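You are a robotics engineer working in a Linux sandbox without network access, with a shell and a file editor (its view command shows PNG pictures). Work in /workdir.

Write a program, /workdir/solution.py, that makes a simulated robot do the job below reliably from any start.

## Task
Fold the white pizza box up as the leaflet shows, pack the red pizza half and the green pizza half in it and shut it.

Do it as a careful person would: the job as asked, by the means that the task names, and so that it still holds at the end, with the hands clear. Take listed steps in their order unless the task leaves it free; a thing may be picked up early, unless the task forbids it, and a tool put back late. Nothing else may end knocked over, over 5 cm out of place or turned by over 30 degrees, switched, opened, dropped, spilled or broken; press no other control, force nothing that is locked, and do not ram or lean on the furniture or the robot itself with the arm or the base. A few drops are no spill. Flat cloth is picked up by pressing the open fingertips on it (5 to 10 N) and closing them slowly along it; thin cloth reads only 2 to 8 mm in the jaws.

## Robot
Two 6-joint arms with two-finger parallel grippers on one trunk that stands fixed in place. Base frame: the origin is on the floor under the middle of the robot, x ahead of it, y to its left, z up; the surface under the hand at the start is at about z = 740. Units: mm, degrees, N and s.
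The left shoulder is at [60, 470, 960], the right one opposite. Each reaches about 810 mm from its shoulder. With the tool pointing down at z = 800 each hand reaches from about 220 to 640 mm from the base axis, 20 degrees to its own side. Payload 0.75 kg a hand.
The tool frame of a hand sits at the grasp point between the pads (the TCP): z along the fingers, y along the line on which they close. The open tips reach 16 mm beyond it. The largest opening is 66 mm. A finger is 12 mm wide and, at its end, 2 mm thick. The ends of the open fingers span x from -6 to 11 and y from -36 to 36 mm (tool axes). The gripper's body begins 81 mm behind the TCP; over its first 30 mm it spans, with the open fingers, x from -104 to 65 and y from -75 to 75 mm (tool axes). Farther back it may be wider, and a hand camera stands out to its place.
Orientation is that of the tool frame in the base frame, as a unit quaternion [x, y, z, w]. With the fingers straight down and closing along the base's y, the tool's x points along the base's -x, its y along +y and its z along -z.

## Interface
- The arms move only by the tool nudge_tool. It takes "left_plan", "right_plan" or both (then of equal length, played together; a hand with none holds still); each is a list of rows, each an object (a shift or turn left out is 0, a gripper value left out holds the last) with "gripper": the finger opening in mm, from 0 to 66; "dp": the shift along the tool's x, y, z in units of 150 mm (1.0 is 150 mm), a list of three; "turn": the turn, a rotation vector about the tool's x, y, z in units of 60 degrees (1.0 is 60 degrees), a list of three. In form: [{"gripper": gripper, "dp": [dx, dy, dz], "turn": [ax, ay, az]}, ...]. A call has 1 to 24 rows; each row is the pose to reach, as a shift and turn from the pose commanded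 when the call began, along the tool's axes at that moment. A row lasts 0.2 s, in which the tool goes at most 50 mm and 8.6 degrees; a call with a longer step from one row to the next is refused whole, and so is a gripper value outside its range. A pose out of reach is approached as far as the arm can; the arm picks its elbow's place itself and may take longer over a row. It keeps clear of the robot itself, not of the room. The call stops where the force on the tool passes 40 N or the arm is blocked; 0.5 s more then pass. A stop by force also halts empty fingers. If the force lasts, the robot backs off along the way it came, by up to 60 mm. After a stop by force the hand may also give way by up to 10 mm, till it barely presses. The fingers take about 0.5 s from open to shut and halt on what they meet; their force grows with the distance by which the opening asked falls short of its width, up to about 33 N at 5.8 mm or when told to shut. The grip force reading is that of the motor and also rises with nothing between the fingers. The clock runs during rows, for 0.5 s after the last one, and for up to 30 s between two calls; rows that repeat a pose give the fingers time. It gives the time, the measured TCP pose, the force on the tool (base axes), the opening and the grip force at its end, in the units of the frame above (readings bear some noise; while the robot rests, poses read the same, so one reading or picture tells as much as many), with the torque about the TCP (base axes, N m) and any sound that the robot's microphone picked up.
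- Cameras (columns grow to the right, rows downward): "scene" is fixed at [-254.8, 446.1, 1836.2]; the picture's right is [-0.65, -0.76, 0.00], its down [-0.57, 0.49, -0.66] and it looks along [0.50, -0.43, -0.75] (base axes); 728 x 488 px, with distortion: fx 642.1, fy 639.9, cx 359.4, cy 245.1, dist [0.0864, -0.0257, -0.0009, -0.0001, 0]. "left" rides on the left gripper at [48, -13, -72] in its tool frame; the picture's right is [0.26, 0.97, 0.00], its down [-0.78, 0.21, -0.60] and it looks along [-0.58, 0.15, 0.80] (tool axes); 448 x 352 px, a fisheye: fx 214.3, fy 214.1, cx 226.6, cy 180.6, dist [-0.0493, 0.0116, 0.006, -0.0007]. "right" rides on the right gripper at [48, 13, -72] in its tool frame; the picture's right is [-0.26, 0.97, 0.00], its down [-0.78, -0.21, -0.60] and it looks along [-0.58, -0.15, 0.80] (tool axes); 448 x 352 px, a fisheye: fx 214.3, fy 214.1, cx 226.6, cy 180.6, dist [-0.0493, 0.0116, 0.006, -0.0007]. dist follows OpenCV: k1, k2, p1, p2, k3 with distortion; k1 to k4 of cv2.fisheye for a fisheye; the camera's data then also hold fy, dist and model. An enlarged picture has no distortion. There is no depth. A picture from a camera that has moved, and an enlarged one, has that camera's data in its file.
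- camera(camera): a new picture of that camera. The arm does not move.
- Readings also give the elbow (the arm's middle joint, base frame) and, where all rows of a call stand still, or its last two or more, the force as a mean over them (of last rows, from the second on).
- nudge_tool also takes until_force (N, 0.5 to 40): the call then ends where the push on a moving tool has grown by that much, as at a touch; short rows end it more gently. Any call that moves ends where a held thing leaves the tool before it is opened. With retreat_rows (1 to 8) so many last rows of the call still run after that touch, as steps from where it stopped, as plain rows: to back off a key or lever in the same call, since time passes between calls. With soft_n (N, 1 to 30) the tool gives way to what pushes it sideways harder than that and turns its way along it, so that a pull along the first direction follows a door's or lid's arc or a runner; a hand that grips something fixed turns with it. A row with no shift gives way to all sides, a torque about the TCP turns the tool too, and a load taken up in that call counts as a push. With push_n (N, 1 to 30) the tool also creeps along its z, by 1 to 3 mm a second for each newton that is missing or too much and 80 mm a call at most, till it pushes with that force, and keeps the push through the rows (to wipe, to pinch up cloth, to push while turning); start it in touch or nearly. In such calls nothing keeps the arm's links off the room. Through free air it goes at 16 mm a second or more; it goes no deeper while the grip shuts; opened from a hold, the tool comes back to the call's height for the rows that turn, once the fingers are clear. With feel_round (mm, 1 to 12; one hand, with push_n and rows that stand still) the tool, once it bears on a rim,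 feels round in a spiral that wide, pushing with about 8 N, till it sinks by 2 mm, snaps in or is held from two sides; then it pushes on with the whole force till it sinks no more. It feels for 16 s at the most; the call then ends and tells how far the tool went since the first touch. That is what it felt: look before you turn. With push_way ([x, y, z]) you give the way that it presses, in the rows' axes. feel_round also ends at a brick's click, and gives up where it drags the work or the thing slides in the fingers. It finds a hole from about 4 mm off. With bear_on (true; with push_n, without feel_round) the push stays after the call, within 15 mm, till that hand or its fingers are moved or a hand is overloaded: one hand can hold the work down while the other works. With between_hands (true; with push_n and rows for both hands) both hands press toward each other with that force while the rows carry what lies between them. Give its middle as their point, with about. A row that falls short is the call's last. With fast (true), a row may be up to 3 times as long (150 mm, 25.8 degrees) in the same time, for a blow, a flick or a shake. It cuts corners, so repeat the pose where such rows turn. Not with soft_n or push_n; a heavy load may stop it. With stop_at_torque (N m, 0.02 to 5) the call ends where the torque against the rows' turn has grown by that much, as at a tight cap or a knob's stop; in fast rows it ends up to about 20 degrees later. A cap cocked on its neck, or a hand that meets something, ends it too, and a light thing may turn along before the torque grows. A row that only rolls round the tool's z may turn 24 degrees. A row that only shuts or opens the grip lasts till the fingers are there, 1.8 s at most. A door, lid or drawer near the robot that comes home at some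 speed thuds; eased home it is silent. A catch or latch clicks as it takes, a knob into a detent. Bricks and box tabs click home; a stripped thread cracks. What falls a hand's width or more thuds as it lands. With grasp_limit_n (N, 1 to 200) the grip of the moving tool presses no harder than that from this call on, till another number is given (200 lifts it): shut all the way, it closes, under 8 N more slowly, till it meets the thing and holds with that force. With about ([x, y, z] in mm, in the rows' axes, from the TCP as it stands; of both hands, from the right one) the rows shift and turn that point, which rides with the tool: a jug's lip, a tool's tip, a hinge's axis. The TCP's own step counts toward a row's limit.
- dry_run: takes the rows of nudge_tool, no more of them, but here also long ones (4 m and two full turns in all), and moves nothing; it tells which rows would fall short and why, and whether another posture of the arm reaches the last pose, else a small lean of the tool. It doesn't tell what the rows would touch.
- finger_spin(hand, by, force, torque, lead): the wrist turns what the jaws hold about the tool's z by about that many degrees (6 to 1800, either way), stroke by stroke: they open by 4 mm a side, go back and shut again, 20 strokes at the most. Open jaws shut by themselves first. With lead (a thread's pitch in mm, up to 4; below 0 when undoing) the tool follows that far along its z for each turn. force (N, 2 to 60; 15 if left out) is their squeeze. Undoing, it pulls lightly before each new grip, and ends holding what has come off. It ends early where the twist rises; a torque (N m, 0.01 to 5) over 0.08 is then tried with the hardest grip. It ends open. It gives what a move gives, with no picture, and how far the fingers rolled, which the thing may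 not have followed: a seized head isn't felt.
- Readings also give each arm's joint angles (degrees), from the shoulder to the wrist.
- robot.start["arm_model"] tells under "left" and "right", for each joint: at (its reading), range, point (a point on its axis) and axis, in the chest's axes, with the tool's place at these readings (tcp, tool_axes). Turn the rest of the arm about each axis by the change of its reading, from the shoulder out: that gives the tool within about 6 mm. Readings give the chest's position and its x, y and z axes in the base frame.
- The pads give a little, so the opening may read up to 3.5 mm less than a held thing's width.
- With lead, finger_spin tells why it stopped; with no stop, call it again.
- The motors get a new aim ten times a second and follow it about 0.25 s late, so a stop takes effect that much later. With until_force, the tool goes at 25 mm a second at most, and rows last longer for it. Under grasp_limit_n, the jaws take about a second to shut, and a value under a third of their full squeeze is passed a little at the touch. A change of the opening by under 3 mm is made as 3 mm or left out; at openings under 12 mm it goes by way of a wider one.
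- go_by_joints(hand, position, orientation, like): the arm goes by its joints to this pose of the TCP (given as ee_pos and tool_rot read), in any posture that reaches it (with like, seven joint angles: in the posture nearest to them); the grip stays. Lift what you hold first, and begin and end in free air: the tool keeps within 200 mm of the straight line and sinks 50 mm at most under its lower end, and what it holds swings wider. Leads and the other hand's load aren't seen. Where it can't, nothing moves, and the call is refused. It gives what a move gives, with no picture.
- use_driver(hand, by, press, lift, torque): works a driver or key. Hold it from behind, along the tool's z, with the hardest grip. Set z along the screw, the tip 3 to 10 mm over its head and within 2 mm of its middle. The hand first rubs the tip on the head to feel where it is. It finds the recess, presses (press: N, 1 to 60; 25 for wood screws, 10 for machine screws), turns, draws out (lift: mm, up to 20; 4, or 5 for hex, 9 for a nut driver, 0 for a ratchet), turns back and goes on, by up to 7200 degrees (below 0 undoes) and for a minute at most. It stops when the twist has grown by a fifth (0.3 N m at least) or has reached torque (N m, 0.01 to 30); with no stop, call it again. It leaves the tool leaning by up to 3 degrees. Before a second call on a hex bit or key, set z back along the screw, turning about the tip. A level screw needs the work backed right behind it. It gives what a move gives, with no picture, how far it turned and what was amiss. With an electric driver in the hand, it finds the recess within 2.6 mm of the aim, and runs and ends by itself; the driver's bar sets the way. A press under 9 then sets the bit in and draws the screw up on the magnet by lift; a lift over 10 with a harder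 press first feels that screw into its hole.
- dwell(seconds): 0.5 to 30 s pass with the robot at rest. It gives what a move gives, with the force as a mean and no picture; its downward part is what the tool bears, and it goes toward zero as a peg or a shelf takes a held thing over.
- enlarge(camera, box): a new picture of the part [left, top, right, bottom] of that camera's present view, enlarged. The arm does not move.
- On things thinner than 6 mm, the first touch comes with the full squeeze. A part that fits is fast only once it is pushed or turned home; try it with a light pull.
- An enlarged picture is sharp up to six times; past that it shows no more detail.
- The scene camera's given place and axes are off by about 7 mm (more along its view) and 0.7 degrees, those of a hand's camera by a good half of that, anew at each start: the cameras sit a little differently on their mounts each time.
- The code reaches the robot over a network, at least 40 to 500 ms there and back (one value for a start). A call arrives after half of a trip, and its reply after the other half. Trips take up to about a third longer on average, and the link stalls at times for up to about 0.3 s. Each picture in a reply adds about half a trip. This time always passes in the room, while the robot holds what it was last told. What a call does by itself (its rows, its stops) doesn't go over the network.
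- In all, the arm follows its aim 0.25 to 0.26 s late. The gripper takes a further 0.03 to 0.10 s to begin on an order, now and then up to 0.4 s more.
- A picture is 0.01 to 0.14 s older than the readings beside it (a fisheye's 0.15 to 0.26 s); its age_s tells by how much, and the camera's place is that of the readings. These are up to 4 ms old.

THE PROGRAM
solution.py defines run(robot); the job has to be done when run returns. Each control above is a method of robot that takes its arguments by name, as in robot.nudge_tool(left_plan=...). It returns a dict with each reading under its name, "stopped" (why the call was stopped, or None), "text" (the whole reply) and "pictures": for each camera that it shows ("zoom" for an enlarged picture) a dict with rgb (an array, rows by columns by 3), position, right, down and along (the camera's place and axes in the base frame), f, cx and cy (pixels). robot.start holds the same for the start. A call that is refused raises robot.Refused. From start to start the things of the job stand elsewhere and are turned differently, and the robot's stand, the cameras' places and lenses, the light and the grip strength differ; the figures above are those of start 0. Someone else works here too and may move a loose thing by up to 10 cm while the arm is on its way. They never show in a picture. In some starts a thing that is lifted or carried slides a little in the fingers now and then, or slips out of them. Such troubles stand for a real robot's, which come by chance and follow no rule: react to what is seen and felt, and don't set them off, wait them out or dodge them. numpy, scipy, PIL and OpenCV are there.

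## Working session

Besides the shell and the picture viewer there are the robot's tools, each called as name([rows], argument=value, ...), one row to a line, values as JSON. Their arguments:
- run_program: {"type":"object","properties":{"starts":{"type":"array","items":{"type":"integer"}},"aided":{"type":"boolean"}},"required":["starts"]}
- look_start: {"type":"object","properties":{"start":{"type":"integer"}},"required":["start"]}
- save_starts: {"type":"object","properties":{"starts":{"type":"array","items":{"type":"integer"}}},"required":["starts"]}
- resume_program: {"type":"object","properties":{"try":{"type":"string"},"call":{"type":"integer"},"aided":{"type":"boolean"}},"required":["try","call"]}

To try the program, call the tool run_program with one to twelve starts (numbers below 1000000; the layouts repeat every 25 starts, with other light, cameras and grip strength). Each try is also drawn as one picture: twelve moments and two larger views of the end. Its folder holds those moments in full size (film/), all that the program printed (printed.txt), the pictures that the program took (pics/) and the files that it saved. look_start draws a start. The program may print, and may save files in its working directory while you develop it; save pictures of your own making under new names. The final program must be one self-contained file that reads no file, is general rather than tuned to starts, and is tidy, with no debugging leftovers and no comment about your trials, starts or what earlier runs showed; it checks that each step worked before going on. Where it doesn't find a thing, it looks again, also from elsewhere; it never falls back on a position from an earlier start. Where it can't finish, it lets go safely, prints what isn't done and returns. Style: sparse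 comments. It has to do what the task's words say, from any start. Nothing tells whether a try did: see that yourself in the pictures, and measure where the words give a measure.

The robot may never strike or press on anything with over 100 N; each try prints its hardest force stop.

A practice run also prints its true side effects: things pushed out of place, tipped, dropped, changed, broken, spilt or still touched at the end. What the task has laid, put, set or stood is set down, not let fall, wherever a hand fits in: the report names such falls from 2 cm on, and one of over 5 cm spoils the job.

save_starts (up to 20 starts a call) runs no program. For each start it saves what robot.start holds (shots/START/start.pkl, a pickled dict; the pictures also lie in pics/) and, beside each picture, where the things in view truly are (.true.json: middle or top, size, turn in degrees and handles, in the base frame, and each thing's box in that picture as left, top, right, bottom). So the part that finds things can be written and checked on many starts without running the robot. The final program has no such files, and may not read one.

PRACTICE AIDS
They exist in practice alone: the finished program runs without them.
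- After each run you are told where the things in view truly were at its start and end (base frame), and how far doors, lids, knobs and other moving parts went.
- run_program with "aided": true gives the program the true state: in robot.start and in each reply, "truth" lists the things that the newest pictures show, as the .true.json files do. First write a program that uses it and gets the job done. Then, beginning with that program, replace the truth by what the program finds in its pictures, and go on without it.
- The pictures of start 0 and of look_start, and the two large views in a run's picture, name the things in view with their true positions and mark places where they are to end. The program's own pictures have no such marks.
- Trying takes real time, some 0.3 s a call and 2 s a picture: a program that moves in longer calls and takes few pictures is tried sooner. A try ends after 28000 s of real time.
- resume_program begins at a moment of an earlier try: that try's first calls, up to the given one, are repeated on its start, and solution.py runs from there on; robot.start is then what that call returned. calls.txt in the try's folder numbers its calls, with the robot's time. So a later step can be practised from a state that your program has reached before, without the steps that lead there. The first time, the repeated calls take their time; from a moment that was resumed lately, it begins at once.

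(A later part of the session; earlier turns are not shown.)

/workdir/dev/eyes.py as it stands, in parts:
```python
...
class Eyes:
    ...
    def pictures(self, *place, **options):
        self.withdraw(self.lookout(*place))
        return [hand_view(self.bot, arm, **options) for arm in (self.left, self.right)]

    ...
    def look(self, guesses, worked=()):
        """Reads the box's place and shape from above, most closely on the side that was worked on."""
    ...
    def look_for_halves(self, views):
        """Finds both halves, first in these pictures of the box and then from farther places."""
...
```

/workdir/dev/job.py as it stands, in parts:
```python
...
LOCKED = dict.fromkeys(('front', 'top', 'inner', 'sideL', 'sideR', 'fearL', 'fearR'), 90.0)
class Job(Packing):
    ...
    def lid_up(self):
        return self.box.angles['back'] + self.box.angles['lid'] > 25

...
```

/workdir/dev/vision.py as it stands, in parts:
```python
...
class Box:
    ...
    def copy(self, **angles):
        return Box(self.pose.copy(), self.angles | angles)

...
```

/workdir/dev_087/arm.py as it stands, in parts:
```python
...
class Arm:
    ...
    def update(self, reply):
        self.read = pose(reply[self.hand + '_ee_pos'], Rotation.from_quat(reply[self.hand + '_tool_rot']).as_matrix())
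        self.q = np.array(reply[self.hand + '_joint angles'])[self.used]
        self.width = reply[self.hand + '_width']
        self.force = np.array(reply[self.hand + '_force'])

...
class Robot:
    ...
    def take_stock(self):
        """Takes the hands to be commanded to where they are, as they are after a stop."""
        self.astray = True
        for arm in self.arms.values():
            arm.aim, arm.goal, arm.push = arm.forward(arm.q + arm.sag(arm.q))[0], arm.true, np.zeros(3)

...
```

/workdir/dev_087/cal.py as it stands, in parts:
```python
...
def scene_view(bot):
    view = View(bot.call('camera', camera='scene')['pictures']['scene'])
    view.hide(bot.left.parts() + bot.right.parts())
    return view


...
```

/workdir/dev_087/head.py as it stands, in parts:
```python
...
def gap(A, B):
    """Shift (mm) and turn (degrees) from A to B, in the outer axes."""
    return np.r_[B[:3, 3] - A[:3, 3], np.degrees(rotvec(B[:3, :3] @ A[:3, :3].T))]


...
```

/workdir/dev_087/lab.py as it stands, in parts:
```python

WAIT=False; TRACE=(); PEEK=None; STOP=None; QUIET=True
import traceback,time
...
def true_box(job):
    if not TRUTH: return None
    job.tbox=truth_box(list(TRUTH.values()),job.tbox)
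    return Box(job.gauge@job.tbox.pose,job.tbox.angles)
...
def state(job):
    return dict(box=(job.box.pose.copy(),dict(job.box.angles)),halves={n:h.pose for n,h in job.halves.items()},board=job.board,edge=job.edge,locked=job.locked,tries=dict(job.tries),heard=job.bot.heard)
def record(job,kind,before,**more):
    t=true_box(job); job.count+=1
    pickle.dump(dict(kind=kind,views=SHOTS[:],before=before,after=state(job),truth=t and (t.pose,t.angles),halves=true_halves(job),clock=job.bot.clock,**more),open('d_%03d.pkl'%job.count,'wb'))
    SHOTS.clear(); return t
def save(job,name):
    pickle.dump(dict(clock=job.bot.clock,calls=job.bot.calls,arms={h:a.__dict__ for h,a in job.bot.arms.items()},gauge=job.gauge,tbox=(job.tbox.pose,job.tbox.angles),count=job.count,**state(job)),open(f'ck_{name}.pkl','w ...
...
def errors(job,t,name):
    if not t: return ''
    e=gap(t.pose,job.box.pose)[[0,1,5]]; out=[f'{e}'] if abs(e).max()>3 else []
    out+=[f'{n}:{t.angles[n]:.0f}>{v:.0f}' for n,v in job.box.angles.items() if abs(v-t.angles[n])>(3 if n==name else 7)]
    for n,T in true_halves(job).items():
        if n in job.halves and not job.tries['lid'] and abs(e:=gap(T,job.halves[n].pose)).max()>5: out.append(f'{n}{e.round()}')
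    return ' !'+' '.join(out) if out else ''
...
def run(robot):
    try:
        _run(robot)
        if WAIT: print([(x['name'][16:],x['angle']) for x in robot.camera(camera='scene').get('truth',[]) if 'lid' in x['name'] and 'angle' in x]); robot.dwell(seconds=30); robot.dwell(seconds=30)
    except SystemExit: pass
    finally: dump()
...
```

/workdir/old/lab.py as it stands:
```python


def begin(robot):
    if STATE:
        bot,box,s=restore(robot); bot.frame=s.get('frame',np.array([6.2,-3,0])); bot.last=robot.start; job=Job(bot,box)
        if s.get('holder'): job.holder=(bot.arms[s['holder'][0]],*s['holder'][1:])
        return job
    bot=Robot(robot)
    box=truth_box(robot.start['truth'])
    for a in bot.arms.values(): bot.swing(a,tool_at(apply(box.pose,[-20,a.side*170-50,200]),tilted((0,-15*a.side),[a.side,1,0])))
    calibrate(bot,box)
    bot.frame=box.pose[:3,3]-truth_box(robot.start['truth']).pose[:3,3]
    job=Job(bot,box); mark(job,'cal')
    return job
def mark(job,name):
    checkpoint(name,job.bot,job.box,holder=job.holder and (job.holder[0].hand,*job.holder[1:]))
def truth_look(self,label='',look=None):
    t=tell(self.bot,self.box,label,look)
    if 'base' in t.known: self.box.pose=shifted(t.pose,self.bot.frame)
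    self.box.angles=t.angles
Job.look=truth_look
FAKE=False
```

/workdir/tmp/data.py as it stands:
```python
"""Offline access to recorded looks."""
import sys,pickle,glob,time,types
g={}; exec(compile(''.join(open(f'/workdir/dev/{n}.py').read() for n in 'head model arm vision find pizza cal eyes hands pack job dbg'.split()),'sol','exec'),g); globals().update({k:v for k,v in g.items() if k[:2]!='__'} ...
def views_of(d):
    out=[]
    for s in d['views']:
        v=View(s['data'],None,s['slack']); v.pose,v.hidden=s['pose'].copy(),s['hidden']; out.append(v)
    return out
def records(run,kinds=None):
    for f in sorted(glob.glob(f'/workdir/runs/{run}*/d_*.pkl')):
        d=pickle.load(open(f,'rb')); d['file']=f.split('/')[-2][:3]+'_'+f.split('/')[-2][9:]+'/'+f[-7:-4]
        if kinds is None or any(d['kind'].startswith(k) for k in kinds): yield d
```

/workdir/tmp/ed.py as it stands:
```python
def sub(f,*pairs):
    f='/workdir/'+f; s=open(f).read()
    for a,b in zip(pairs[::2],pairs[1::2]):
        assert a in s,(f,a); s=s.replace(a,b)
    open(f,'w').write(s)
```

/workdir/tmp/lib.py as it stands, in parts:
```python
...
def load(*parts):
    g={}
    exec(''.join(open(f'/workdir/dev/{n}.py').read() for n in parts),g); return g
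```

View /workdir/runs/087_start500/film.png

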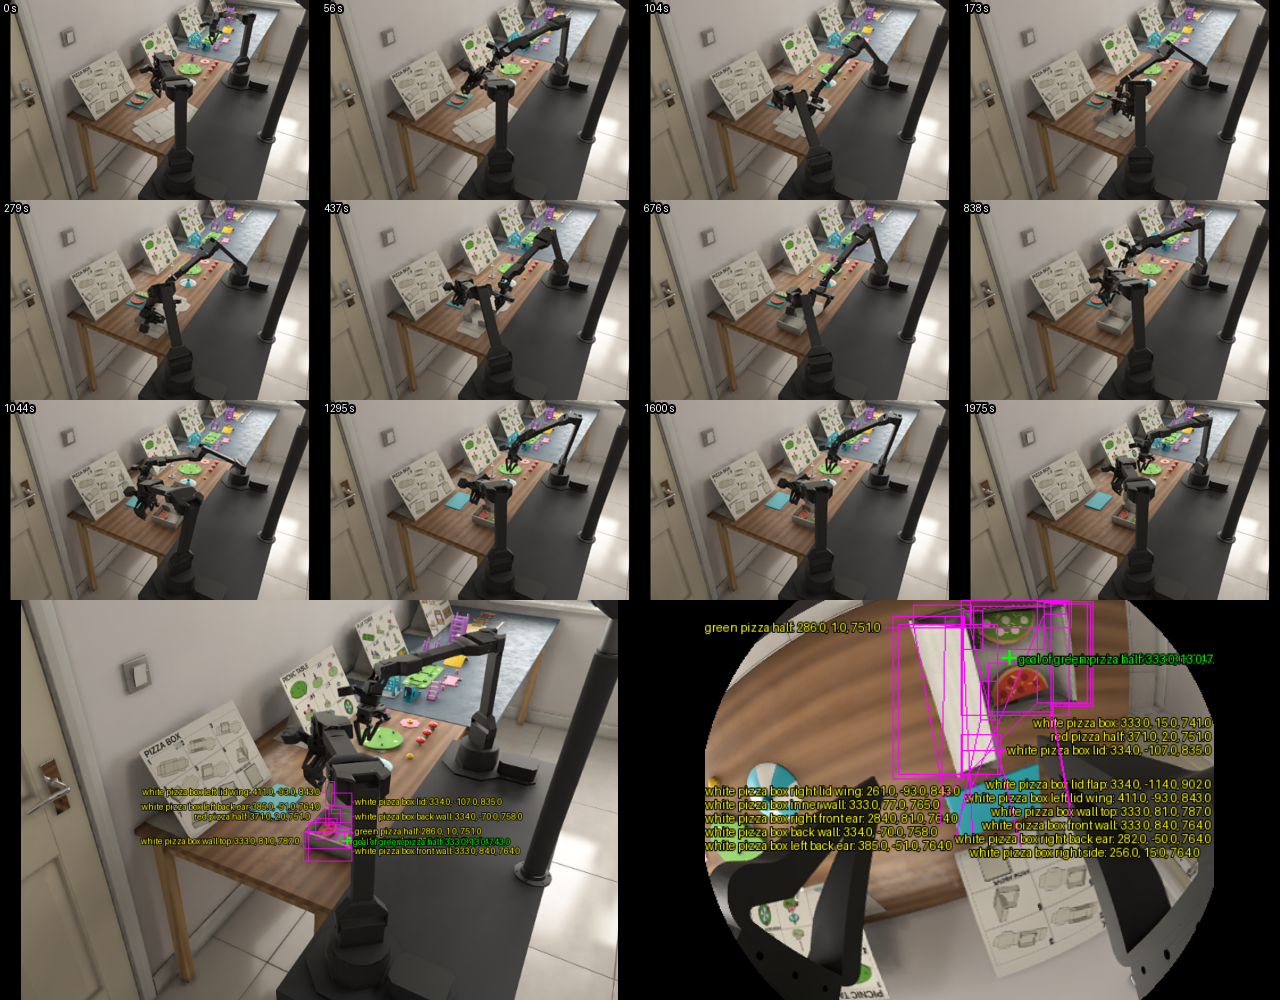

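```bash
cd /workdir; ls runs/087_start500/pics | grep png | tr '\n' ' ' | tail -c 1500; echo; awk '{printf "%s:%s:%s ",$1,$2,substr($4,1,1)}' runs/087_start500/calls.txt | tr ' ' '\n' | grep ":c" | tr '\n' ' ' | tail -c 2000; cat tmp/jobof.py; ls tmp
```

```text
t.png 281_left.png 282_right.png 288_right.png 289_left.png 297_left.png 342_left.png 343_right.png 345_left.png 356_left.png 357_right.png 363_left.png 376_left.png 377_right.png 379_left.png 380_right.png 390_right.png 415_left.png 416_right.png 418_left.png 419_right.png 427_right.png 453_left.png 454_right.png 456_left.png 457_right.png 467_right.png 486_left.png 487_right.png 489_left.png 490_right.png 497_right.png 511_left.png 512_right.png 515_left.png 516_right.png 523_left.png 531_left.png 532_right.png 535_left.png 536_right.png 544_right.png 567_left.png 568_right.png 571_left.png 572_right.png 580_right.png 595_right.png 604_left.png 605_right.png 609_left.png 610_right.png 615_left.png 625_left.png 626_right.png 629_left.png 630_right.png 638_right.png 652_right.png 663_left.png 664_right.png 666_left.png 667_right.png 671_left.png 695_left.png 696_right.png 701_left.png 714_left.png 715_right.png 717_left.png 718_right.png 722_left.png 747_left.png 748_right.png 752_left.png 766_left.png 767_right.png 770_left.png 771_right.png 775_left.png 799_left.png 800_right.png 807_left.png 819_left.png 820_right.png 822_left.png 823_right.png 828_left.png 853_left.png 854_right.png 860_left.png 872_left.png 873_right.png 875_left.png 876_right.png 879_left.png 904_left.png 905_right.png 911_left.png 925_left.png 926_right.png 929_left.png 930_right.png 934_left.png 955_left.png 956_right.png 960_left.png 970_left.png 971_right.png 974_left.png 975_right.png 978_left.png 
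c 92:164.5:c 100:173.9:c 122:221.8:c 123:222.1:c 129:234.7:c 138:248.8:c 139:249.2:c 141:254.7:c 142:255.0:c 149:263.5:c 161:290.9:c 162:291.2:c 164:297.6:c 165:297.9:c 175:309.5:c 186:337.3:c 187:337.7:c 189:343.9:c 190:344.3:c 199:354.8:c 213:384.0:c 214:384.3:c 216:390.5:c 217:390.8:c 225:400.1:c 239:430.7:c 240:431.0:c 242:437.2:c 243:437.5:c 249:447.2:c 250:447.5:c 258:457.2:c 300:537.6:c 301:538.0:c 303:543.3:c 313:560.4:c 314:560.7:c 320:568.2:c 332:584.4:c 333:584.7:c 335:590.0:c 336:590.4:c 346:602.4:c 369:649.0:c 370:649.3:c 372:655.5:c 373:655.8:c 381:665.6:c 405:714.7:c 406:715.0:c 408:720.9:c 409:721.2:c 419:732.8:c 437:772.5:c 438:772.8:c 440:778.8:c 441:779.1:c 448:787.4:c 461:822.5:c 462:822.8:c 465:834.1:c 466:834.5:c 472:843.6:c 480:857.6:c 481:857.9:c 484:870.8:c 485:871.1:c 492:883.3:c 515:914.3:c 516:914.6:c 519:928.8:c 520:929.1:c 527:941.7:c 542:961.8:c 551:978.0:c 552:978.4:c 555:993.2:c 556:993.5:c 561:1002.1:c 571:1016.8:c 572:1017.2:c 575:1032.4:c 576:1032.8:c 583:1045.3:c 597:1065.6:c 608:1083.7:c 609:1084.0:c 611:1098.2:c 612:1098.5:c 615:1102.1:c 639:1153.2:c 640:1153.5:c 644:1168.7:c 657:1185.7:c 658:1186.1:c 660:1198.6:c 661:1199.0:c 665:1203.9:c 689:1254.7:c 690:1255.0:c 694:1269.4:c 708:1287.2:c 709:1287.5:c 711:1295.5:c 712:1295.9:c 716:1300.8:c 740:1351.7:c 741:1352.1:c 747:1368.5:c 759:1384.5:c 760:1384.8:c 762:1396.1:c 763:1396.4:c 768:1402.2:c 792:1453.8:c 793:1454.1:c 799:1469.6:c 811:1485.3:c 812:1485.6:c 814:1497.5:c 815:1497.8:c 818:1501.3:c 842:1552.3:c 843:1552.6:c 849:1569.0:c 863:1587.0:c 864:1587.3:c 866:1600.2:c 867:1600.5:c 871:1605.1:c 892:1653.8:c 893:1654.1:c 897:1668.0:c 907:1682.0:c 908:1682.3:c 910:1689.5:c 911:1689.8:c 914:1693.3:c 938:1744.2:c 939:1744.5:c 945:1760.8:c 956:1775.6:c 957:1775.9:c 959:1788.2:c 960:1788.5:c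 963:1792.3:c 987:1843.4:c 988:1843.8:c 992:1857.7:c 1005:1874.5:c 1006:1874.8:c 1008:1882.0:c 1009:1882.3:c 1014:1888.3:c 1038:1939.3:c 1039:1939.6:c 1042:1951.9:c 1053:1966.8:c 1054:1967.2:c import sys; sys.path.insert(0,'/workdir/tmp')
from data import *
def job_of(ck):
    run,n=ck.split('/'); s=pickle.load(open(glob.glob(f'/workdir/runs/{run}*/ck_{n}.pkl')[0],'rb'))
    job=Job.__new__(Job); bot=Robot.__new__(Robot); bot.arms={}
    for h in HANDS: a=Arm.__new__(Arm); a.__dict__=s['arms'][h]; bot.arms[h]=a
    bot.left,bot.right=bot.arms.values(); job.bot=bot; job.left,job.right=bot.left,bot.right
    job.box=Box(*s['box']); job.halves={n:Half(n,T) for n,T in s['halves'].items()}; job.tries=Counter(s['tries']); job.board,job.edge,job.locked=s['board'],s.get('edge',0),s['locked']
    return job
a.png
a.py
a.txt
b.png
b.txt
conf.pkl
data.py
ed.py
exp.py
f1.txt
f2.txt
fitk.py
geo.py
jobof.py
l.txt
lay.py
lib.py
log.py
m.png
m0.png
m1.png
m2.png
mont.py
o1.txt
o2.txt
pairs.pkl
plat.py
rect.py
rect2.py
s0.png
show.py
show2.py
t2.py
t_cal.py
t_conf.py
t_conf2.py
t_cover.py
t_drift.py
t_find.py
t_grip.py
t_half.py
t_half2.py
t_half3.py
t_half4.py
t_half5.py
t_half6.py
t_inhand.py
t_init.py
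t_look.py
t_mover.py
t_p.py
t_p2.py
t_plan.py
t_q.py
t_reach.py
t_reread.py
t_roll.py
t_scoop.py
t_scoop2.py
t_sides.py
t_table.py
t_table2.py
t_w.py
tops.py
unused.py
```

```bash
cd /workdir && python3 - <<'E'
from PIL import Image, ImageDraw
n=['663_left','664_right','666_left','695_left','696_right','717_left']
W=Image.new('RGB',(560*3,440*2))
for k,f in enumerate(n):
    im=Image.open(f'runs/087_start500/pics/{f}.png').resize((560,440),Image.LANCZOS); ImageDraw.Draw(im).text((5,5),f,fill='yellow'); W.paste(im,(560*(k%3),440*(k//3)))
W.save('tmp/m.png')
E
```

```text
(no output)
```

View /workdir/tmp/m.png

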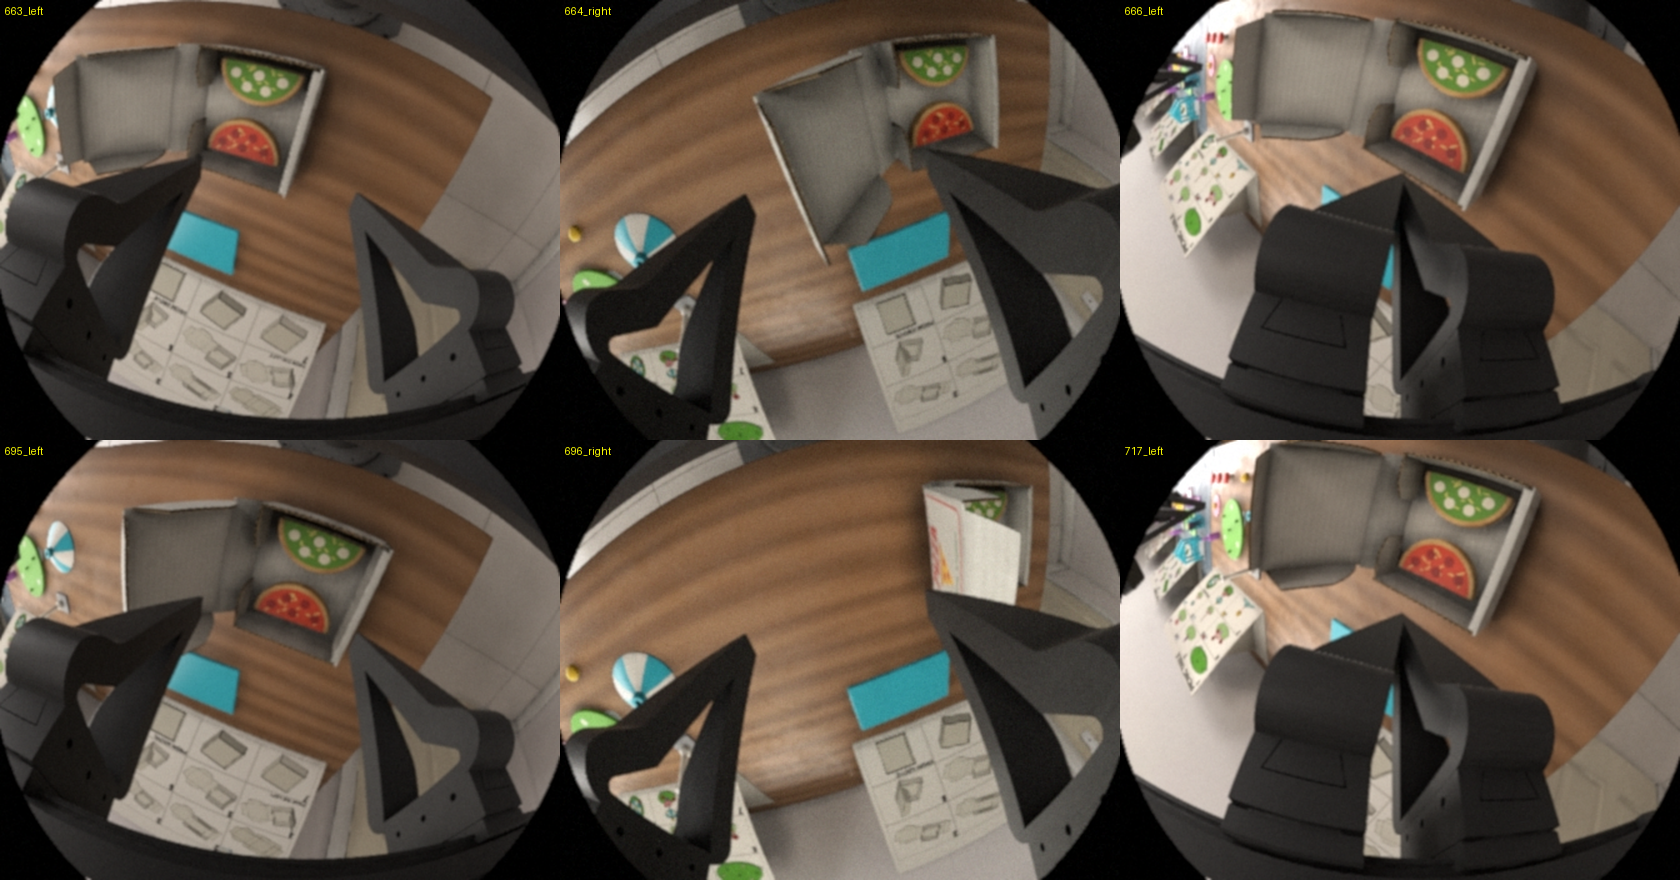

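```bash
cd /workdir && cat dev/dbg.py && ./mk "STOP='place'"
```

```text
import pickle
np.set_printoptions(precision=1, suppress=True, linewidth=220)
SHORT={'lid':'lid','right lid wing':'wingR','left lid wing':'wingL','inner wall':'inner','wall top':'top','lid flap':'flap','front wall':'front','back wall':'back','right back ear':'bearR','left back ear':'bearL','right front ear':'fearR','left front ear':'fearL','left side':'sideL','right side':'sideR'}
def truth_box(tr,box=None):
    box=box.copy() if box else Box(np.eye(4)); box.known=[]
    for x in tr or []:
        if x['name']=='white pizza box':
            box.pose=planar(*x['centre'][:2],x['yaw']-180); box.tilt=x['tilt']; box.z=x['centre'][2]; box.known.append('base')
        elif x['name'][16:] in SHORT and 'now' in x: box.angles[SHORT[x['name'][16:]]]=x['now']; box.known.append(SHORT[x['name'][16:]])
    return box
def overlay(view,box,name,scale=2):
    im=cv2.resize(view.rgb.astype(np.uint8)[...,::-1],None,fx=scale,fy=scale,interpolation=cv2.INTER_CUBIC)
    c,_=cv2.findContours(cv2.resize(view.hidden,None,fx=scale,fy=scale),cv2.RETR_LIST,cv2.CHAIN_APPROX_SIMPLE); cv2.drawContours(im,c,-1,(255,120,0),1)
    own,_,uv,n,faint=box.edges(view)
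    for p,f in zip(uv,faint): cv2.circle(im,tuple(int(round(v)) for v in (p+.5)*scale-.5),1,(0,140,255) if f else (0,255,0),-1)
    if name: cv2.imwrite(name,im)
    return im
import base64
STATE=None
def tell(bot,box,label='',look=None):
    r=bot.call('camera',camera=look) if look else bot.last
    t=truth_box(r.get('truth'),box)
    rel=inv(box.pose)@shifted(t.pose,getattr(bot,'frame',0))
    print(label,'| box',rel[:2,3],'%.0f'%np.degrees(np.arctan2(rel[1,0],rel[0,0])),*(['tilt',t.tilt,'z',t.z] if getattr(t,'tilt',0) else []),' '.join(f'{n}={t.angles[n]:.1f}' for n in HINGES if n in t.known and abs(t.angles[n])>.9 and (abs(t.angles[n]-box.angles[n])>.6 or label[:1]=='!')),
          *([f'| {a.hand[0]} {apply(inv(box.pose),a.tip)} F{(box.pose[:3,:3].T@a.force).round()} w{a.width:.0f}' for a in bot.arms.values()] if label[-1:]=='+' else []),bot.heard)
    bot.heard=''
    return t
from scipy.optimize import nnls
def hull_gap(A,B):
    if (np.maximum(A.min(0)-B.max(0),B.min(0)-A.max(0))>60).any(): return 60.
    D=(A[:,None]-B).reshape(-1,3)
    w,r=nnls(np.vstack([D.T,np.full(len(D),1e3)]),np.r_[0,0,0,1e3])
    return float(np.linalg.norm(D.T@w/w.sum()))
PARTS=['f+','f-','rail','cam','body','dummy']
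def hands_gap(TL,wl,TR,wr):
    return min((hull_gap(apply(TL,a),apply(TR,b)),PARTS[i],PARTS[j]) for i,a in enumerate(hand_parts(wl,1)) for j,b in enumerate(hand_parts(wr,-1)))
PLATFORM=block((-200,182),(-700,700),(790,835))
def slabs(box):
    P=box.panels()
    return {n:apply(P[n],[(x,y,z) for x,y in PANELS[n][3] for z in (-1.5,1.5)]) for n in NAMES}
def surround(T,w,side,box=None,fingers=False):
    """Smallest gap of the hand's body to platform, table and (if given) box panels."""
    out=[]
    for i,h in enumerate(hand_parts(w,side)):
        h=apply(T,h); out.append((hull_gap(h,PLATFORM),PARTS[i],'platform'))
        if i>1 or h[:,2].min()<TABLE-3: out.append((h[:,2].min()-TABLE,PARTS[i],'table'))
        if box and (i>1 or fingers): out+=[(hull_gap(h,s),PARTS[i],n) for n,s in slabs(box).items()]
    return min(out)
```

run_program(starts=[500], aided=true)

```text
start 500: the program ran to its end; ended at 86 s after 53 calls; force stops 0; side effects: none; picture: runs/088_start500/film.png
truly, at the start (base frame, mm): white pizza box middle [352.0, 75.0, 741.0], turned 160.0 degrees; red pizza half middle [593.0, -29.0, 756.0], turned 91.0 degrees; white pizza box inside top [351.0, 73.0, 743.0], turned 160.0 degrees; green pizza half middle [594.0, -119.0, 756.0], turned -89.0 degrees; white pizza box right front ear middle [292.0, 197.0, 741.0], turned to -0.0 degrees (shut 90.0, open 0.0); white pizza box right side middle [259.0, 109.0, 741.0], turned to -0.0 degrees (shut 90.0, open 0.0); white pizza box front wall middle [384.0, 160.0, 741.0], turned to -0.0 degrees (shut 90.0, open 0.0); white pizza box wall top middle [393.0, 185.0, 741.0], turned to -0.0 degrees (shut 90.0, open 0.0); white pizza box inner wall middle [402.0, 209.0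, 741.0], turned to 0.0 degrees (shut 90.0, open 0.0); white pizza box right back ear middle [227.0, 24.0, 741.0], turned to 0.0 degrees (shut 90.0, open 0.0); white pizza box back wall middle [320.0, -11.0, 741.0], turned to -0.0 degrees (shut 90.0, open 0.0); white pizza box left front ear middle [478.0, 128.0, 741.0], turned to -0.0 degrees (shut 90.0, open 0.0); white pizza box left side middle [445.0, 40.0, 741.0], turned to -0.0 degrees (shut 90.0, open 0.0); white pizza box left back ear middle [413.0, -45.0, 741.0], turned to 0.0 degrees (shut 90.0, open 0.0); parasol canopy middle [398.0, -435.0, 760.0], turned -90.0 degrees; white pizza box right lid wing middle [205.0, -64.0, 741.0], turned to 0.0 degrees (shut 90.0, open 0.0)
truly, at the end (base frame, mm): white pizza box middle [377.0, 36.0, 742.0], turned 177.0 degrees; red pizza half middle [593.0, -29.0, 756.0], turned 91.0 degrees; white pizza box inside top [377.0, 34.0, 743.0], turned 177.0 degrees; green pizza half middle [594.0, -119.0, 756.0], turned -89.0 degrees; white pizza box lid middle [368.0, -142.0, 741.0], turned to 0.0 degrees (shut 90.0, open 0.0); white pizza box front wall middle [382.0, 127.0, 742.0], turned to -0.0 degrees (shut 90.0, open 0.0); white pizza box wall top middle [383.0, 153.0, 742.0], turned to 0.1 degrees (shut 90.0, open 0.0); white pizza box right front ear middle [283.0, 135.0, 742.0], turned to 0.0 degrees (shut 90.0, open 0.0); white pizza box right lid wing middle [279.0, -141.0, 742.0], turned to 0.0 degrees (shut 90.0, open 0.0); white pizza box inner wall middle [385.0, 179.0, 742.0], turned to -0.0 degrees (shut 90.0, open 0.0); white pizza box lid flap middle [364.0, -224.0, 742.0], turned to 0.0 degrees (shut 90.0, open 0.0); white pizza box back wall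 middle [372.0, -56.0, 742.0], turned to -0.0 degrees (shut 90.0, open 0.0); white pizza box right side middle [278.0, 41.0, 742.0], turned to 0.0 degrees (shut 90.0, open 0.0); white pizza box right back ear middle [274.0, -50.0, 742.0], turned to 0.0 degrees (shut 90.0, open 0.0); white pizza box left lid wing middle [457.0, -150.0, 742.0], turned to 0.1 degrees (shut 90.0, open 0.0); white pizza box left front ear middle [481.0, 125.0, 742.0], turned to 0.0 degrees (shut 90.0, open 0.0)
truly, parts that move: white pizza box right front ear turns from 90 (shut) to 0 (open) degrees: -0 at the start, -0 to -0 on the way, 0 at the end; white pizza box right side turns from 90 (shut) to 0 (open) degrees: -0 at the start, -0 to -0 on the way, 0 at the end; white pizza box front wall turns from 90 (shut) to 0 (open) degrees: -0 at the start, -0 to -0 on the way, -0 at the end; white pizza box wall top turns from 90 (shut) to 0 (open) degrees: -0 at the start, -0 to 0.1 on the way, 0.1 at the end; white pizza box inner wall turns from 90 (shut) to 0 (open) degrees: 0 at the start, 0 to 0 on the way, -0 at the end; white pizza box right back ear turns from 90 (shut) to 0 (open) degrees: 0 at the start, 0 to 0 on the way, 0 at the end; white pizza box back wall turns from 90 (shut) to 0 (open) degrees: -0 at the start, -0 to -0 on the way, -0 at the end; white pizza box left front ear turns from 90 (shut) to 0 (open) degrees: -0 at the start, -0 to -0 on the way, 0 at the end
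first [ 3.  5. -1.] gauge [ 0. -6. -1.] box 351 69 -20 near 372 edge 204 board 532 (534)
5 place  ;
```

```bash
cd /workdir && python3 - <<'E'
import sys; sys.path.insert(0,'tmp')
from ed import sub
sub('dev/lab.py',"WAIT=False;","WAIT=False; ADOPT=None;",
"job.tries=Counter(s['tries'])\n        return","""job.tries=Counter(s['tries'])
        if ADOPT is not None:
            for a in bot.arms.values(): a.update(st)
            bot.take_stock(); bot.calls,bot.heard,job.locked,job.tries=0,'click click',LOCKED,Counter(ADOPT); job.now='adopt'
            job.pictures(300,-30,215); scene_view(bot); t=true_box(job); views=job.look([t.copy(**LOCKED)])
            if job.lid_up(): job.look_for_halves(views)
            print('true',{k:round(v) for k,v in t.angles.items()},errors(job,t,''),[gap(job.box.pose,h.pose)[[0,1,5]].round() for h in job.halves.values()]); record(job,'adopt',state(job))
        return""",
"""if WAIT: print([(x['name'][16:],x['angle']) for x in robot.camera(camera='scene').get('truth',[]) if 'lid' in x['name'] and 'angle' in x]); robot""","if WAIT: robot")
E
./mk @088_start500/5 "ADOPT=dict(front=1,top=1)" "TRACE=('lid',)" "PEEK='left'" "STOP='lid'"
```

```text
088_start500 call 53 clock 84.9 [['53', '85.5', 's', 'camera']]
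```

resume_program(try="087_start500", call=609, aided=true)

```text
start 500: the program ran to its end; ended at 1177 s after 75 calls; force stops 0; side effects: none; picture: runs/089_start500/film.png
truly, at the start (base frame, mm): white pizza box middle [352.0, 75.0, 741.0], turned 160.0 degrees; red pizza half middle [593.0, -29.0, 756.0], turned 91.0 degrees; white pizza box inside top [351.0, 73.0, 743.0], turned 160.0 degrees; green pizza half middle [594.0, -119.0, 756.0], turned -89.0 degrees; white pizza box right front ear middle [292.0, 197.0, 741.0], turned to -0.0 degrees (shut 90.0, open 0.0); white pizza box right side middle [259.0, 109.0, 741.0], turned to -0.0 degrees (shut 90.0, open 0.0); white pizza box front wall middle [384.0, 160.0, 741.0], turned to -0.0 degrees (shut 90.0, open 0.0); white pizza box wall top middle [393.0, 185.0, 741.0], turned to -0.0 degrees (shut 90.0, open 0.0); white pizza box inner wall middle [402.0, 209.0, 741.0], turned to 0.0 degrees (shut 90.0, open 0.0); white pizza box right back ear middle [227.0, 24.0, 741.0], turned to 0.0 degrees (shut 90.0, open 0.0); white pizza box back wall middle [320.0, -11.0, 741.0], turned to -0.0 degrees (shut 90.0, open 0.0); white pizza box left front ear middle [478.0, 128.0, 741.0], turned to -0.0 degrees (shut 90.0, open 0.0); white pizza box left side middle [445.0, 40.0, 741.0], turned to -0.0 degrees (shut 90.0, open 0.0); white pizza box left back ear middle [413.0, -45.0, 741.0], turned to 0.0 degrees (shut 90.0, open 0.0); parasol canopy middle [398.0, -435.0, 760.0], turned -90.0 degrees; white pizza box right lid wing middle [205.0, -64.0, 741.0], turned to 0.0 degrees (shut 90.0, open 0.0)
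truly, at the end (base frame, mm): white pizza box middle [347.0, 84.0, 741.0], turned 179.0 degrees; red pizza half middle [381.0, 81.0, 751.0], turned -179.0 degrees; white pizza box inside top [347.0, 82.0, 743.0], turned 179.0 degrees; green pizza half middle [309.0, 84.0, 751.0], turned -1.0 degrees; white pizza box lid flap middle [346.0, -44.0, 904.0], turned to 79.4 degrees (shut 90.0, open 0.0); white pizza box right lid wing middle [274.0, -22.0, 843.0], turned to 88.2 degrees (shut 90.0, open 0.0); white pizza box lid middle [346.0, -38.0, 835.0], turned to 21.9 degrees (shut 90.0, open 0.0); white pizza box wall top middle [348.0, 150.0, 787.0], turned to 89.2 degrees (shut 90.0, open 0.0); white pizza box right side middle [270.0, 85.0, 764.0], turned to 89.2 degrees (shut 90.0, open 0.0); white pizza box inner wall middle [348.0, 146.0, 764.0], turned to 89.9 degrees (shut 90.0, open 0.0); white pizza box left lid wing middle [423.0, -24.0, 843.0], turned to 75.1 degrees (shut 90.0, open 0.0); white pizza box right back ear middle [295.0, 20.0, 764.0], turned to 92.4 degrees (shut 90.0, open 0.0); white pizza box front wall middle [348.0, 153.0, 764.0], turned to 89.3 degrees (shut 90.0, open 0.0); white pizza box back wall middle [347.0, 0.0, 758.0], turned to 47.8 degrees (shut 90.0, open 0.0); white pizza box left back ear middle [398.0, 18.0, 764.0], turned to 89.6 degrees (shut 90.0, open 0.0); white pizza box left side middle [424.0, 83.0, 764.0], turned to 89.0 degrees (shut 90.0, open 0.0)
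truly, parts that move: white pizza box right front ear turns from 90 (shut) to 0 (open) degrees: -0 at the start, -63.7 to 156.5 on the way, 89.6 at the end; white pizza box right side turns from 90 (shut) to 0 (open) degrees: -0 at the start, -0 to 156.1 on the way, 89.2 at the end; white pizza box front wall turns from 90 (shut) to 0 (open) degrees: -0 at the start, -0 to 90.7 on the way, 89.3 at the end; white pizza box wall top turns from 90 (shut) to 0 (open) degrees: -0 at the start, -0 to 98 on the way, 89.2 at the end; white pizza box inner wall turns from 90 (shut) to 0 (open) degrees: 0 at the start, 0 to 109.3 on the way, 89.9 at the end; white pizza box right back ear turns from 90 (shut) to 0 (open) degrees: 0 at the start, -63.7 to 157.5 on the way, 92.4 at the end; white pizza box back wall turns from 90 (shut) to 0 (open) degrees: -0 at the start, -0.6 to 91.3 on the way, 47.8 at the end; white pizza box left front ear turns from 90 (shut) to 0 (open) degrees: -0 at the start, -73.7 to 153.1 on the way, 89.6 at the end
6 wingR=88.2 | l [-0.2 89.4 74.8] F[ 5. -5. -3.] w0 | r [ 11.2 -29.7  64.5] F[-1. -6. 27.] w66 click click
      red [51.  37.1 11. ] -174 t0 gre [-21.1  34.6  11. ] 4 t0   + | box [16.4 41.6] 4 front=89.3 top=89.2 back=91.1 lid=42.8 flap=80.9 sideL=88.9 sideR=89.2 bearL=103.3 bearR=103.6 wingR=88.2 | l [-0.1 89.5 74.8] F[ 5. -6. -4.] w0 | r [ 11.2 -29.8  64.5] F[ -5. -11.  27.] w66 click click
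      red [51.  37.1 11. ] -174 t0 gre [-21.1  34.6  11. ] 4 t0   + | box [16.4 41.6] 4 front=89.3 top=89.2 back=91.1 lid=42.8 flap=80.9 sideL=88.9 sideR=89.2 bearL=103.3 bearR=103.6 wingR=88.2 | l [-0.1 89.5 74.8] F[ 5. -5. -4.] w0 | r [ 11.3 -29.8  64.5] F[-4. -8. 31.] w66 click click
      red [51.  37.1 11. ] -174 t0 gre [-21.1  34.6  11. ] 4 t0   + | box [16.4 41.6] 4 front=89.3 top=89.2 back=91.1 lid=42.8 flap=81.0 sideL=88.9 sideR=89.2 bearL=103.3 bearR=103.6 wingR=88.2 | l [-0.1 89.5 74.8] F[ 4. -5. -3.] w0 | r [ 11.6 -29.7  64.7] F[-2. -6. 29.] w66 click click
      red [51.  37.1 11. ] -174 t0 gre [-21.1  34.6  11. ] 4 t0   + | box [16.4 41.6] 4 front=89.3 top=89.2 back=91.1 lid=42.8 flap=81.0 sideL=88.9 sideR=89.2 bearL=103.3 bearR=103.6 wingR=88.2 | l [-0.1 89.6 74.7] F[ 4. -5. -4.] w0 | r [ 11.5 -29.6  64.7] F[-2. -9. 29.] w66 click click
      red [52.5 64.1 11. ] -179 t0 gre [-19.4  68.6  11. ] -1 t0   + | box [17.7 71.6] -2 front=89.3 top=89.2 back=62.4 lid=24.3 flap=79.4 sideL=89.0 sideR=89.2 bearR=92.4 wingL=75.1 wingR=88.2 | l [-0.1 89.8 74.6] F[ 4. -6. -3.] w0 | r [ -0.2 -60.6  94.6] F[ 6.  7. -4.] w66 click click
      red [52.5 64.1 11. ] -179 t0 gre [-19.4  68.6  11. ] -1 t0   + | box [17.7 71.6] -2 front=89.3 top=89.2 back=47.8 lid=21.9 flap=79.4 sideL=89.0 sideR=89.2 bearR=92.4 wingL=75.1 wingR=88.2 | l [ -2.   90.  178.3] F[-1.  1. -4.] w0 | r [ -0.8 -58.3 198.6] F[ 1. -0. -4.] w66 click click
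      red [52.5 64.1 11. ] -179 t0 gre [-19.4  68.6  11. ] -1 t0   + | box [17.7 71.6] -2 front=89.3 top=89.2 back=47.8 lid=21.9 flap=79.4 sideL=89.0 sideR=89.2 bearR=92.4 wingL=75.1 wingR=88.2 | l [-40.4  82.1 214.5] F[-3.  8. -2.] w0 | r [ -44.5 -168.3  215.1] F[ 4.  6. -1.] w66 click click
      red [52.5 64.1 11. ] -179 t0 gre [-19.4  68.6  11. ] -1 t0   + | box [17.7 71.6] -2 front=89.3 top=89.2 back=47.8 lid=21.9 flap=79.4 sideR=89.2 bearL=89.6 bearR=92.4 wingL=75.1 wingR=88.2 | l [-40.5  78.7 214.8] F[-3.  3.  1.] w66 | r [ -44.3 -169.6  214.2] F[-3. -3. -0.] w66 click click
9 lid back=46 =25 flap=80 bearR=92 [18. 68. -1.] s0.58  !wingL:75>87;
```

```bash
cd /workdir && head -14 runs/089_start500/printed.txt | sed -E 's/red \[.*\+ \|//; s/front=[0-9.]+ top=[0-9.]+//; s/click//g' | cut -c1-250
```

```text
resume 5 84.9 1084.0
true {'front': 89, 'top': 89, 'inner': 90, 'back': 39, 'lid': 6, 'flap': 55, 'sideL': 0, 'sideR': 89, 'fearL': 90, 'fearR': 90, 'bearL': 89, 'bearR': 92, 'wingL': 87, 'wingR': 88}  ![-4.2 -0.1  1.2] sideL:-0>90 bearR:92>124 [array([  38.,    0., -180
       box [4.1 3.8] -1 top=89.2 sideL=91.6 sideR=89.0 bearL=89.4 bearR=92.3 wingL=87.3 wingR=88.2 | l [  3.1  67.1 181.7] F[ 0. -1.  4.] w0 | r [  -0.7 -275.5  181.2] F[-0.  2.  3.] w66  
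       box [4.1 3.8] -1 top=89.2 sideL=91.6 sideR=89.0 bearL=89.4 bearR=92.3 wingL=87.3 wingR=88.2 | l [ 5.8 67.7 60.7] F[ 2. -1.  3.] w0 | r [  -0.  -277.    73.3] F[ 1. -1.  3.] w66  
       box [4.1 3.8] -1 top=89.2 sideL=91.6 sideR=89.0 bearL=89.4 bearR=92.3 wingL=87.3 wingR=88.2 | l [ 2.1 68.2 58.8] F[ 3. -2.  3.] w0 | r [  -0.8 -273.9   73.5] F[-5. -2.  2.] w66  
       box [4.1 3.8] -1 top=89.2 sideL=91.6 sideR=89.1 bearL=89.4 bearR=92.3 wingL=87.3 wingR=88.2 | l [ 2.5 69.1 47.6] F[ 2.  1. 15.] w0 | r [  -0.8 -273.9   73.5] F[-5. -2.  1.] w66  
       box [4.1 3.8] -1 top=89.2 back=67.7 lid=11.1 sideL=91.6 sideR=89.1 bearR=92.3 wingL=87.3 wingR=88.2 | l [ 2.4 69.4 47.6] F[ 3. -1.  6.] w0 | r [  -1.5 -137.9  130.9] F[-5. -6.  0.] w66  
       box [11.1  8.7] 4  back=91.1 lid=42.1 sideR=89.2 fearR=91.0 bearL=100.5 bearR=100.4 wingL=86.0 wingR=88.2 | l [ 4.1 73.2 47.2] F[ 2.  3. 12.] w0 | r [  7.7 -52.7  70.3] F[ -9. -22.  15.] w64  
       box [ 7.2 17.7] 5  back=91.3 lid=41.6 sideL=91.1 bearL=107.1 bearR=107.4 wingL=84.0 wingR=88.2 | l [ 3.4 70.9 52.7] F[-0.  1. -4.] w0 | r [  4.4 -44.9  69.6] F[-2. -7.  8.] w66  
       box [ 8.3 20.7] 5  back=91.2 lid=42.0 sideR=89.2 bearL=105.0 bearR=105.3 wingL=83.1 wingR=88.2 | l [-1.8 95.8 60.6] F[-0.  1. -5.] w0 | r [  4.8 -41.9  68.2] F[-2. -7. 16.] w66  
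       box [ 8.3 21.7] 4  back=91.2 lid=41.5 flap=92.1 sideL=91.1 sideR=89.2 bearL=104.5 bearR=104.8 wingR=88.2 | l [-1.5 64.5 71.2] F[-7. 15. -2.] w0 | r [  5.1 -41.8  68.5] F[-3. -8. 16.] w66  
       box [ 9.3 23.7] 4  back=91.1 lid=42.1 flap=104.5 sideL=91.1 sideR=89.2 bearL=103.0 bearR=103.3 wingR=88.2 | l [ 0.2 61.3 66.1] F[-2.  8.  1.] w0 | r [  6.3 -39.4  69.1] F[ -6. -15.  16.] w66  
       box [10.3 27.7] 4  back=91.1 lid=42.1 flap=114.3 sideL=91.1 sideR=89.2 bearL=103.0 bearR=103.3 wingR=88.2 | l [ 1.3 59.5 63.1] F[-1.  5.  2.] w0 | r [  7.8 -36.2  69.1] F[ -4. -13.  17.] w66  
       box [11.3 28.7] 4  back=91.2 lid=42.2 flap=123.3 sideL=90.8 sideR=89.2 bearL=104.4 bearR=104.4 wingR=88.2 | l [-0.1 55.1 56. ] F[2. 1. 6.] w0 | r [  8.5 -34.8  69.6] F[ -6. -16.  22.] w66  
```

```bash
cd /workdir; for f in runs/08[14]*/printed.txt runs/075*/printed.txt; do python3 - "$f" <<'E'
import sys,pickle,glob,os
d=os.path.dirname(sys.argv[1]); out=[]
L=pickle.load(open(d+'/log.pkl','rb')) if os.path.exists(d+'/log.pkl') else []
last={}
for e in L:
    if 'truth' in e:
        for k in ('sideL','sideR'):
            if k in e['truth'][1]: last.setdefault(k,{})[e['now']]=round(e['truth'][1][k],1)
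print(d[-3:],*[(k[-1],[v.get(s) for s in (k,'fear'+k[-1],'front','top','flap','aside')]) for k,v in sorted(last.items())])
E
done
```

```text
314 ('L', [95.2, 86.9, 91.5, 91.5, 91.5, 91.5]) ('R', [93.1, 84.5, 91.7, 91.7, 91.6, 91.6])
315 ('L', [94.7, 85.2, 91.3, 91.3, 91.3, 91.3]) ('R', [92.8, 86.4, 91.6, 91.6, 91.6, 91.5])
316 ('L', [94.9, 86.4, 91.4, 91.4, 91.4, 91.4]) ('R', [93.1, 86.7, 91.7, 91.7, 91.6, 91.5])
318 ('L', [94.9, 85.0, 91.6, 91.6, 91.6, 91.5]) ('R', [93.4, 86.7, 91.7, 91.7, 91.6, 91.5])
320 ('L', [94.4, 88.1, 91.6, 91.6, 91.6, 91.6]) ('R', [93.1, 87.1, 91.6, 91.6, 91.6, 91.6])
321 ('L', [94.3, 84.9, 91.7, 91.7, 91.6, 91.5]) ('R', [93.0, 86.6, 91.6, 91.6, 91.6, 91.5])
405 ('L', [94.1, 86.0, 91.7, 91.7, 91.7, 91.7]) ('R', [92.8, 86.7, 91.7, 91.7, 91.6, 91.6])
409 ('L', [94.3, 87.8, 91.7, 91.7, 91.7, 91.6]) ('R', [92.4, 86.5, 91.6, 91.6, 91.6, 91.6])
410 ('L', [94.7, 86.6, 91.7, 91.7, 91.7, 91.6]) ('R', [92.8, 86.9, 91.7, 91.7, 91.6, 91.6])
411 ('L', [94.3, 87.3, 91.6, 91.6, 91.6, 91.5]) ('R', [93.3, 87.0, 91.6, 91.6, 91.6, 91.5])
415 ('L', [95.1, 86.0, 91.7, 91.7, 91.6, 91.5]) ('R', [92.7, 86.7, 91.6, 91.6, 91.6, 91.5])
416 ('L', [94.7, 86.7, 91.5, 91.5, 91.5, 91.5]) ('R', [92.2, 86.2, 91.7, 91.7, 91.6, 91.5])
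417 ('L', [94.7, 87.5, 91.6, 91.6, 91.6, 91.5]) ('R', [93.4, 86.6, 91.6, 91.6, 91.6, 91.5])
422 ('L', [94.5, 87.9, 91.6, 91.6, 91.6, 91.6]) ('R', [93.8, 85.8, 91.7, 91.7, 91.6, 90.2])
424 ('L', [94.9, 88.0, 91.6, 91.6, 91.6, 91.6]) ('R', [93.2, 86.1, 91.6, 91.6, 91.6, 91.6])
300 ('L', [95.0, 88.6, 91.6, 91.6, 91.6, 91.6]) ('R', [93.5, 86.9, 91.7, 91.7, 91.7, 91.6])
304 ('L', [94.9, 85.9, 91.6, 91.6, 91.6, 91.6]) ('R', [92.8, 86.7, 91.7, 91.7, 91.7, 91.6])
310 ('L', [94.4, 85.8, 91.7, 91.9, 91.6, 91.6]) ('R', [91.7, 86.3, 91.7, 91.6, 91.6, 91.6])
312 ('L', [94.5, 84.9, 91.6, 91.6, 91.6, 91.6]) ('R', [93.8, 86.5, 91.7, 91.7, 91.7, 91.7])
319 ('L', [95.1, 85.4, 91.7, 91.7, 91.5, 90.0]) ('R', [92.9, 85.6, 91.7, 91.7, 91.5, 91.3])
323 ('L', [95.0, 85.3, 91.3, 90.9, 90.9, 90.9]) ('R', [93.4, 86.6, 91.7, 91.7, 91.6, 91.5])
```

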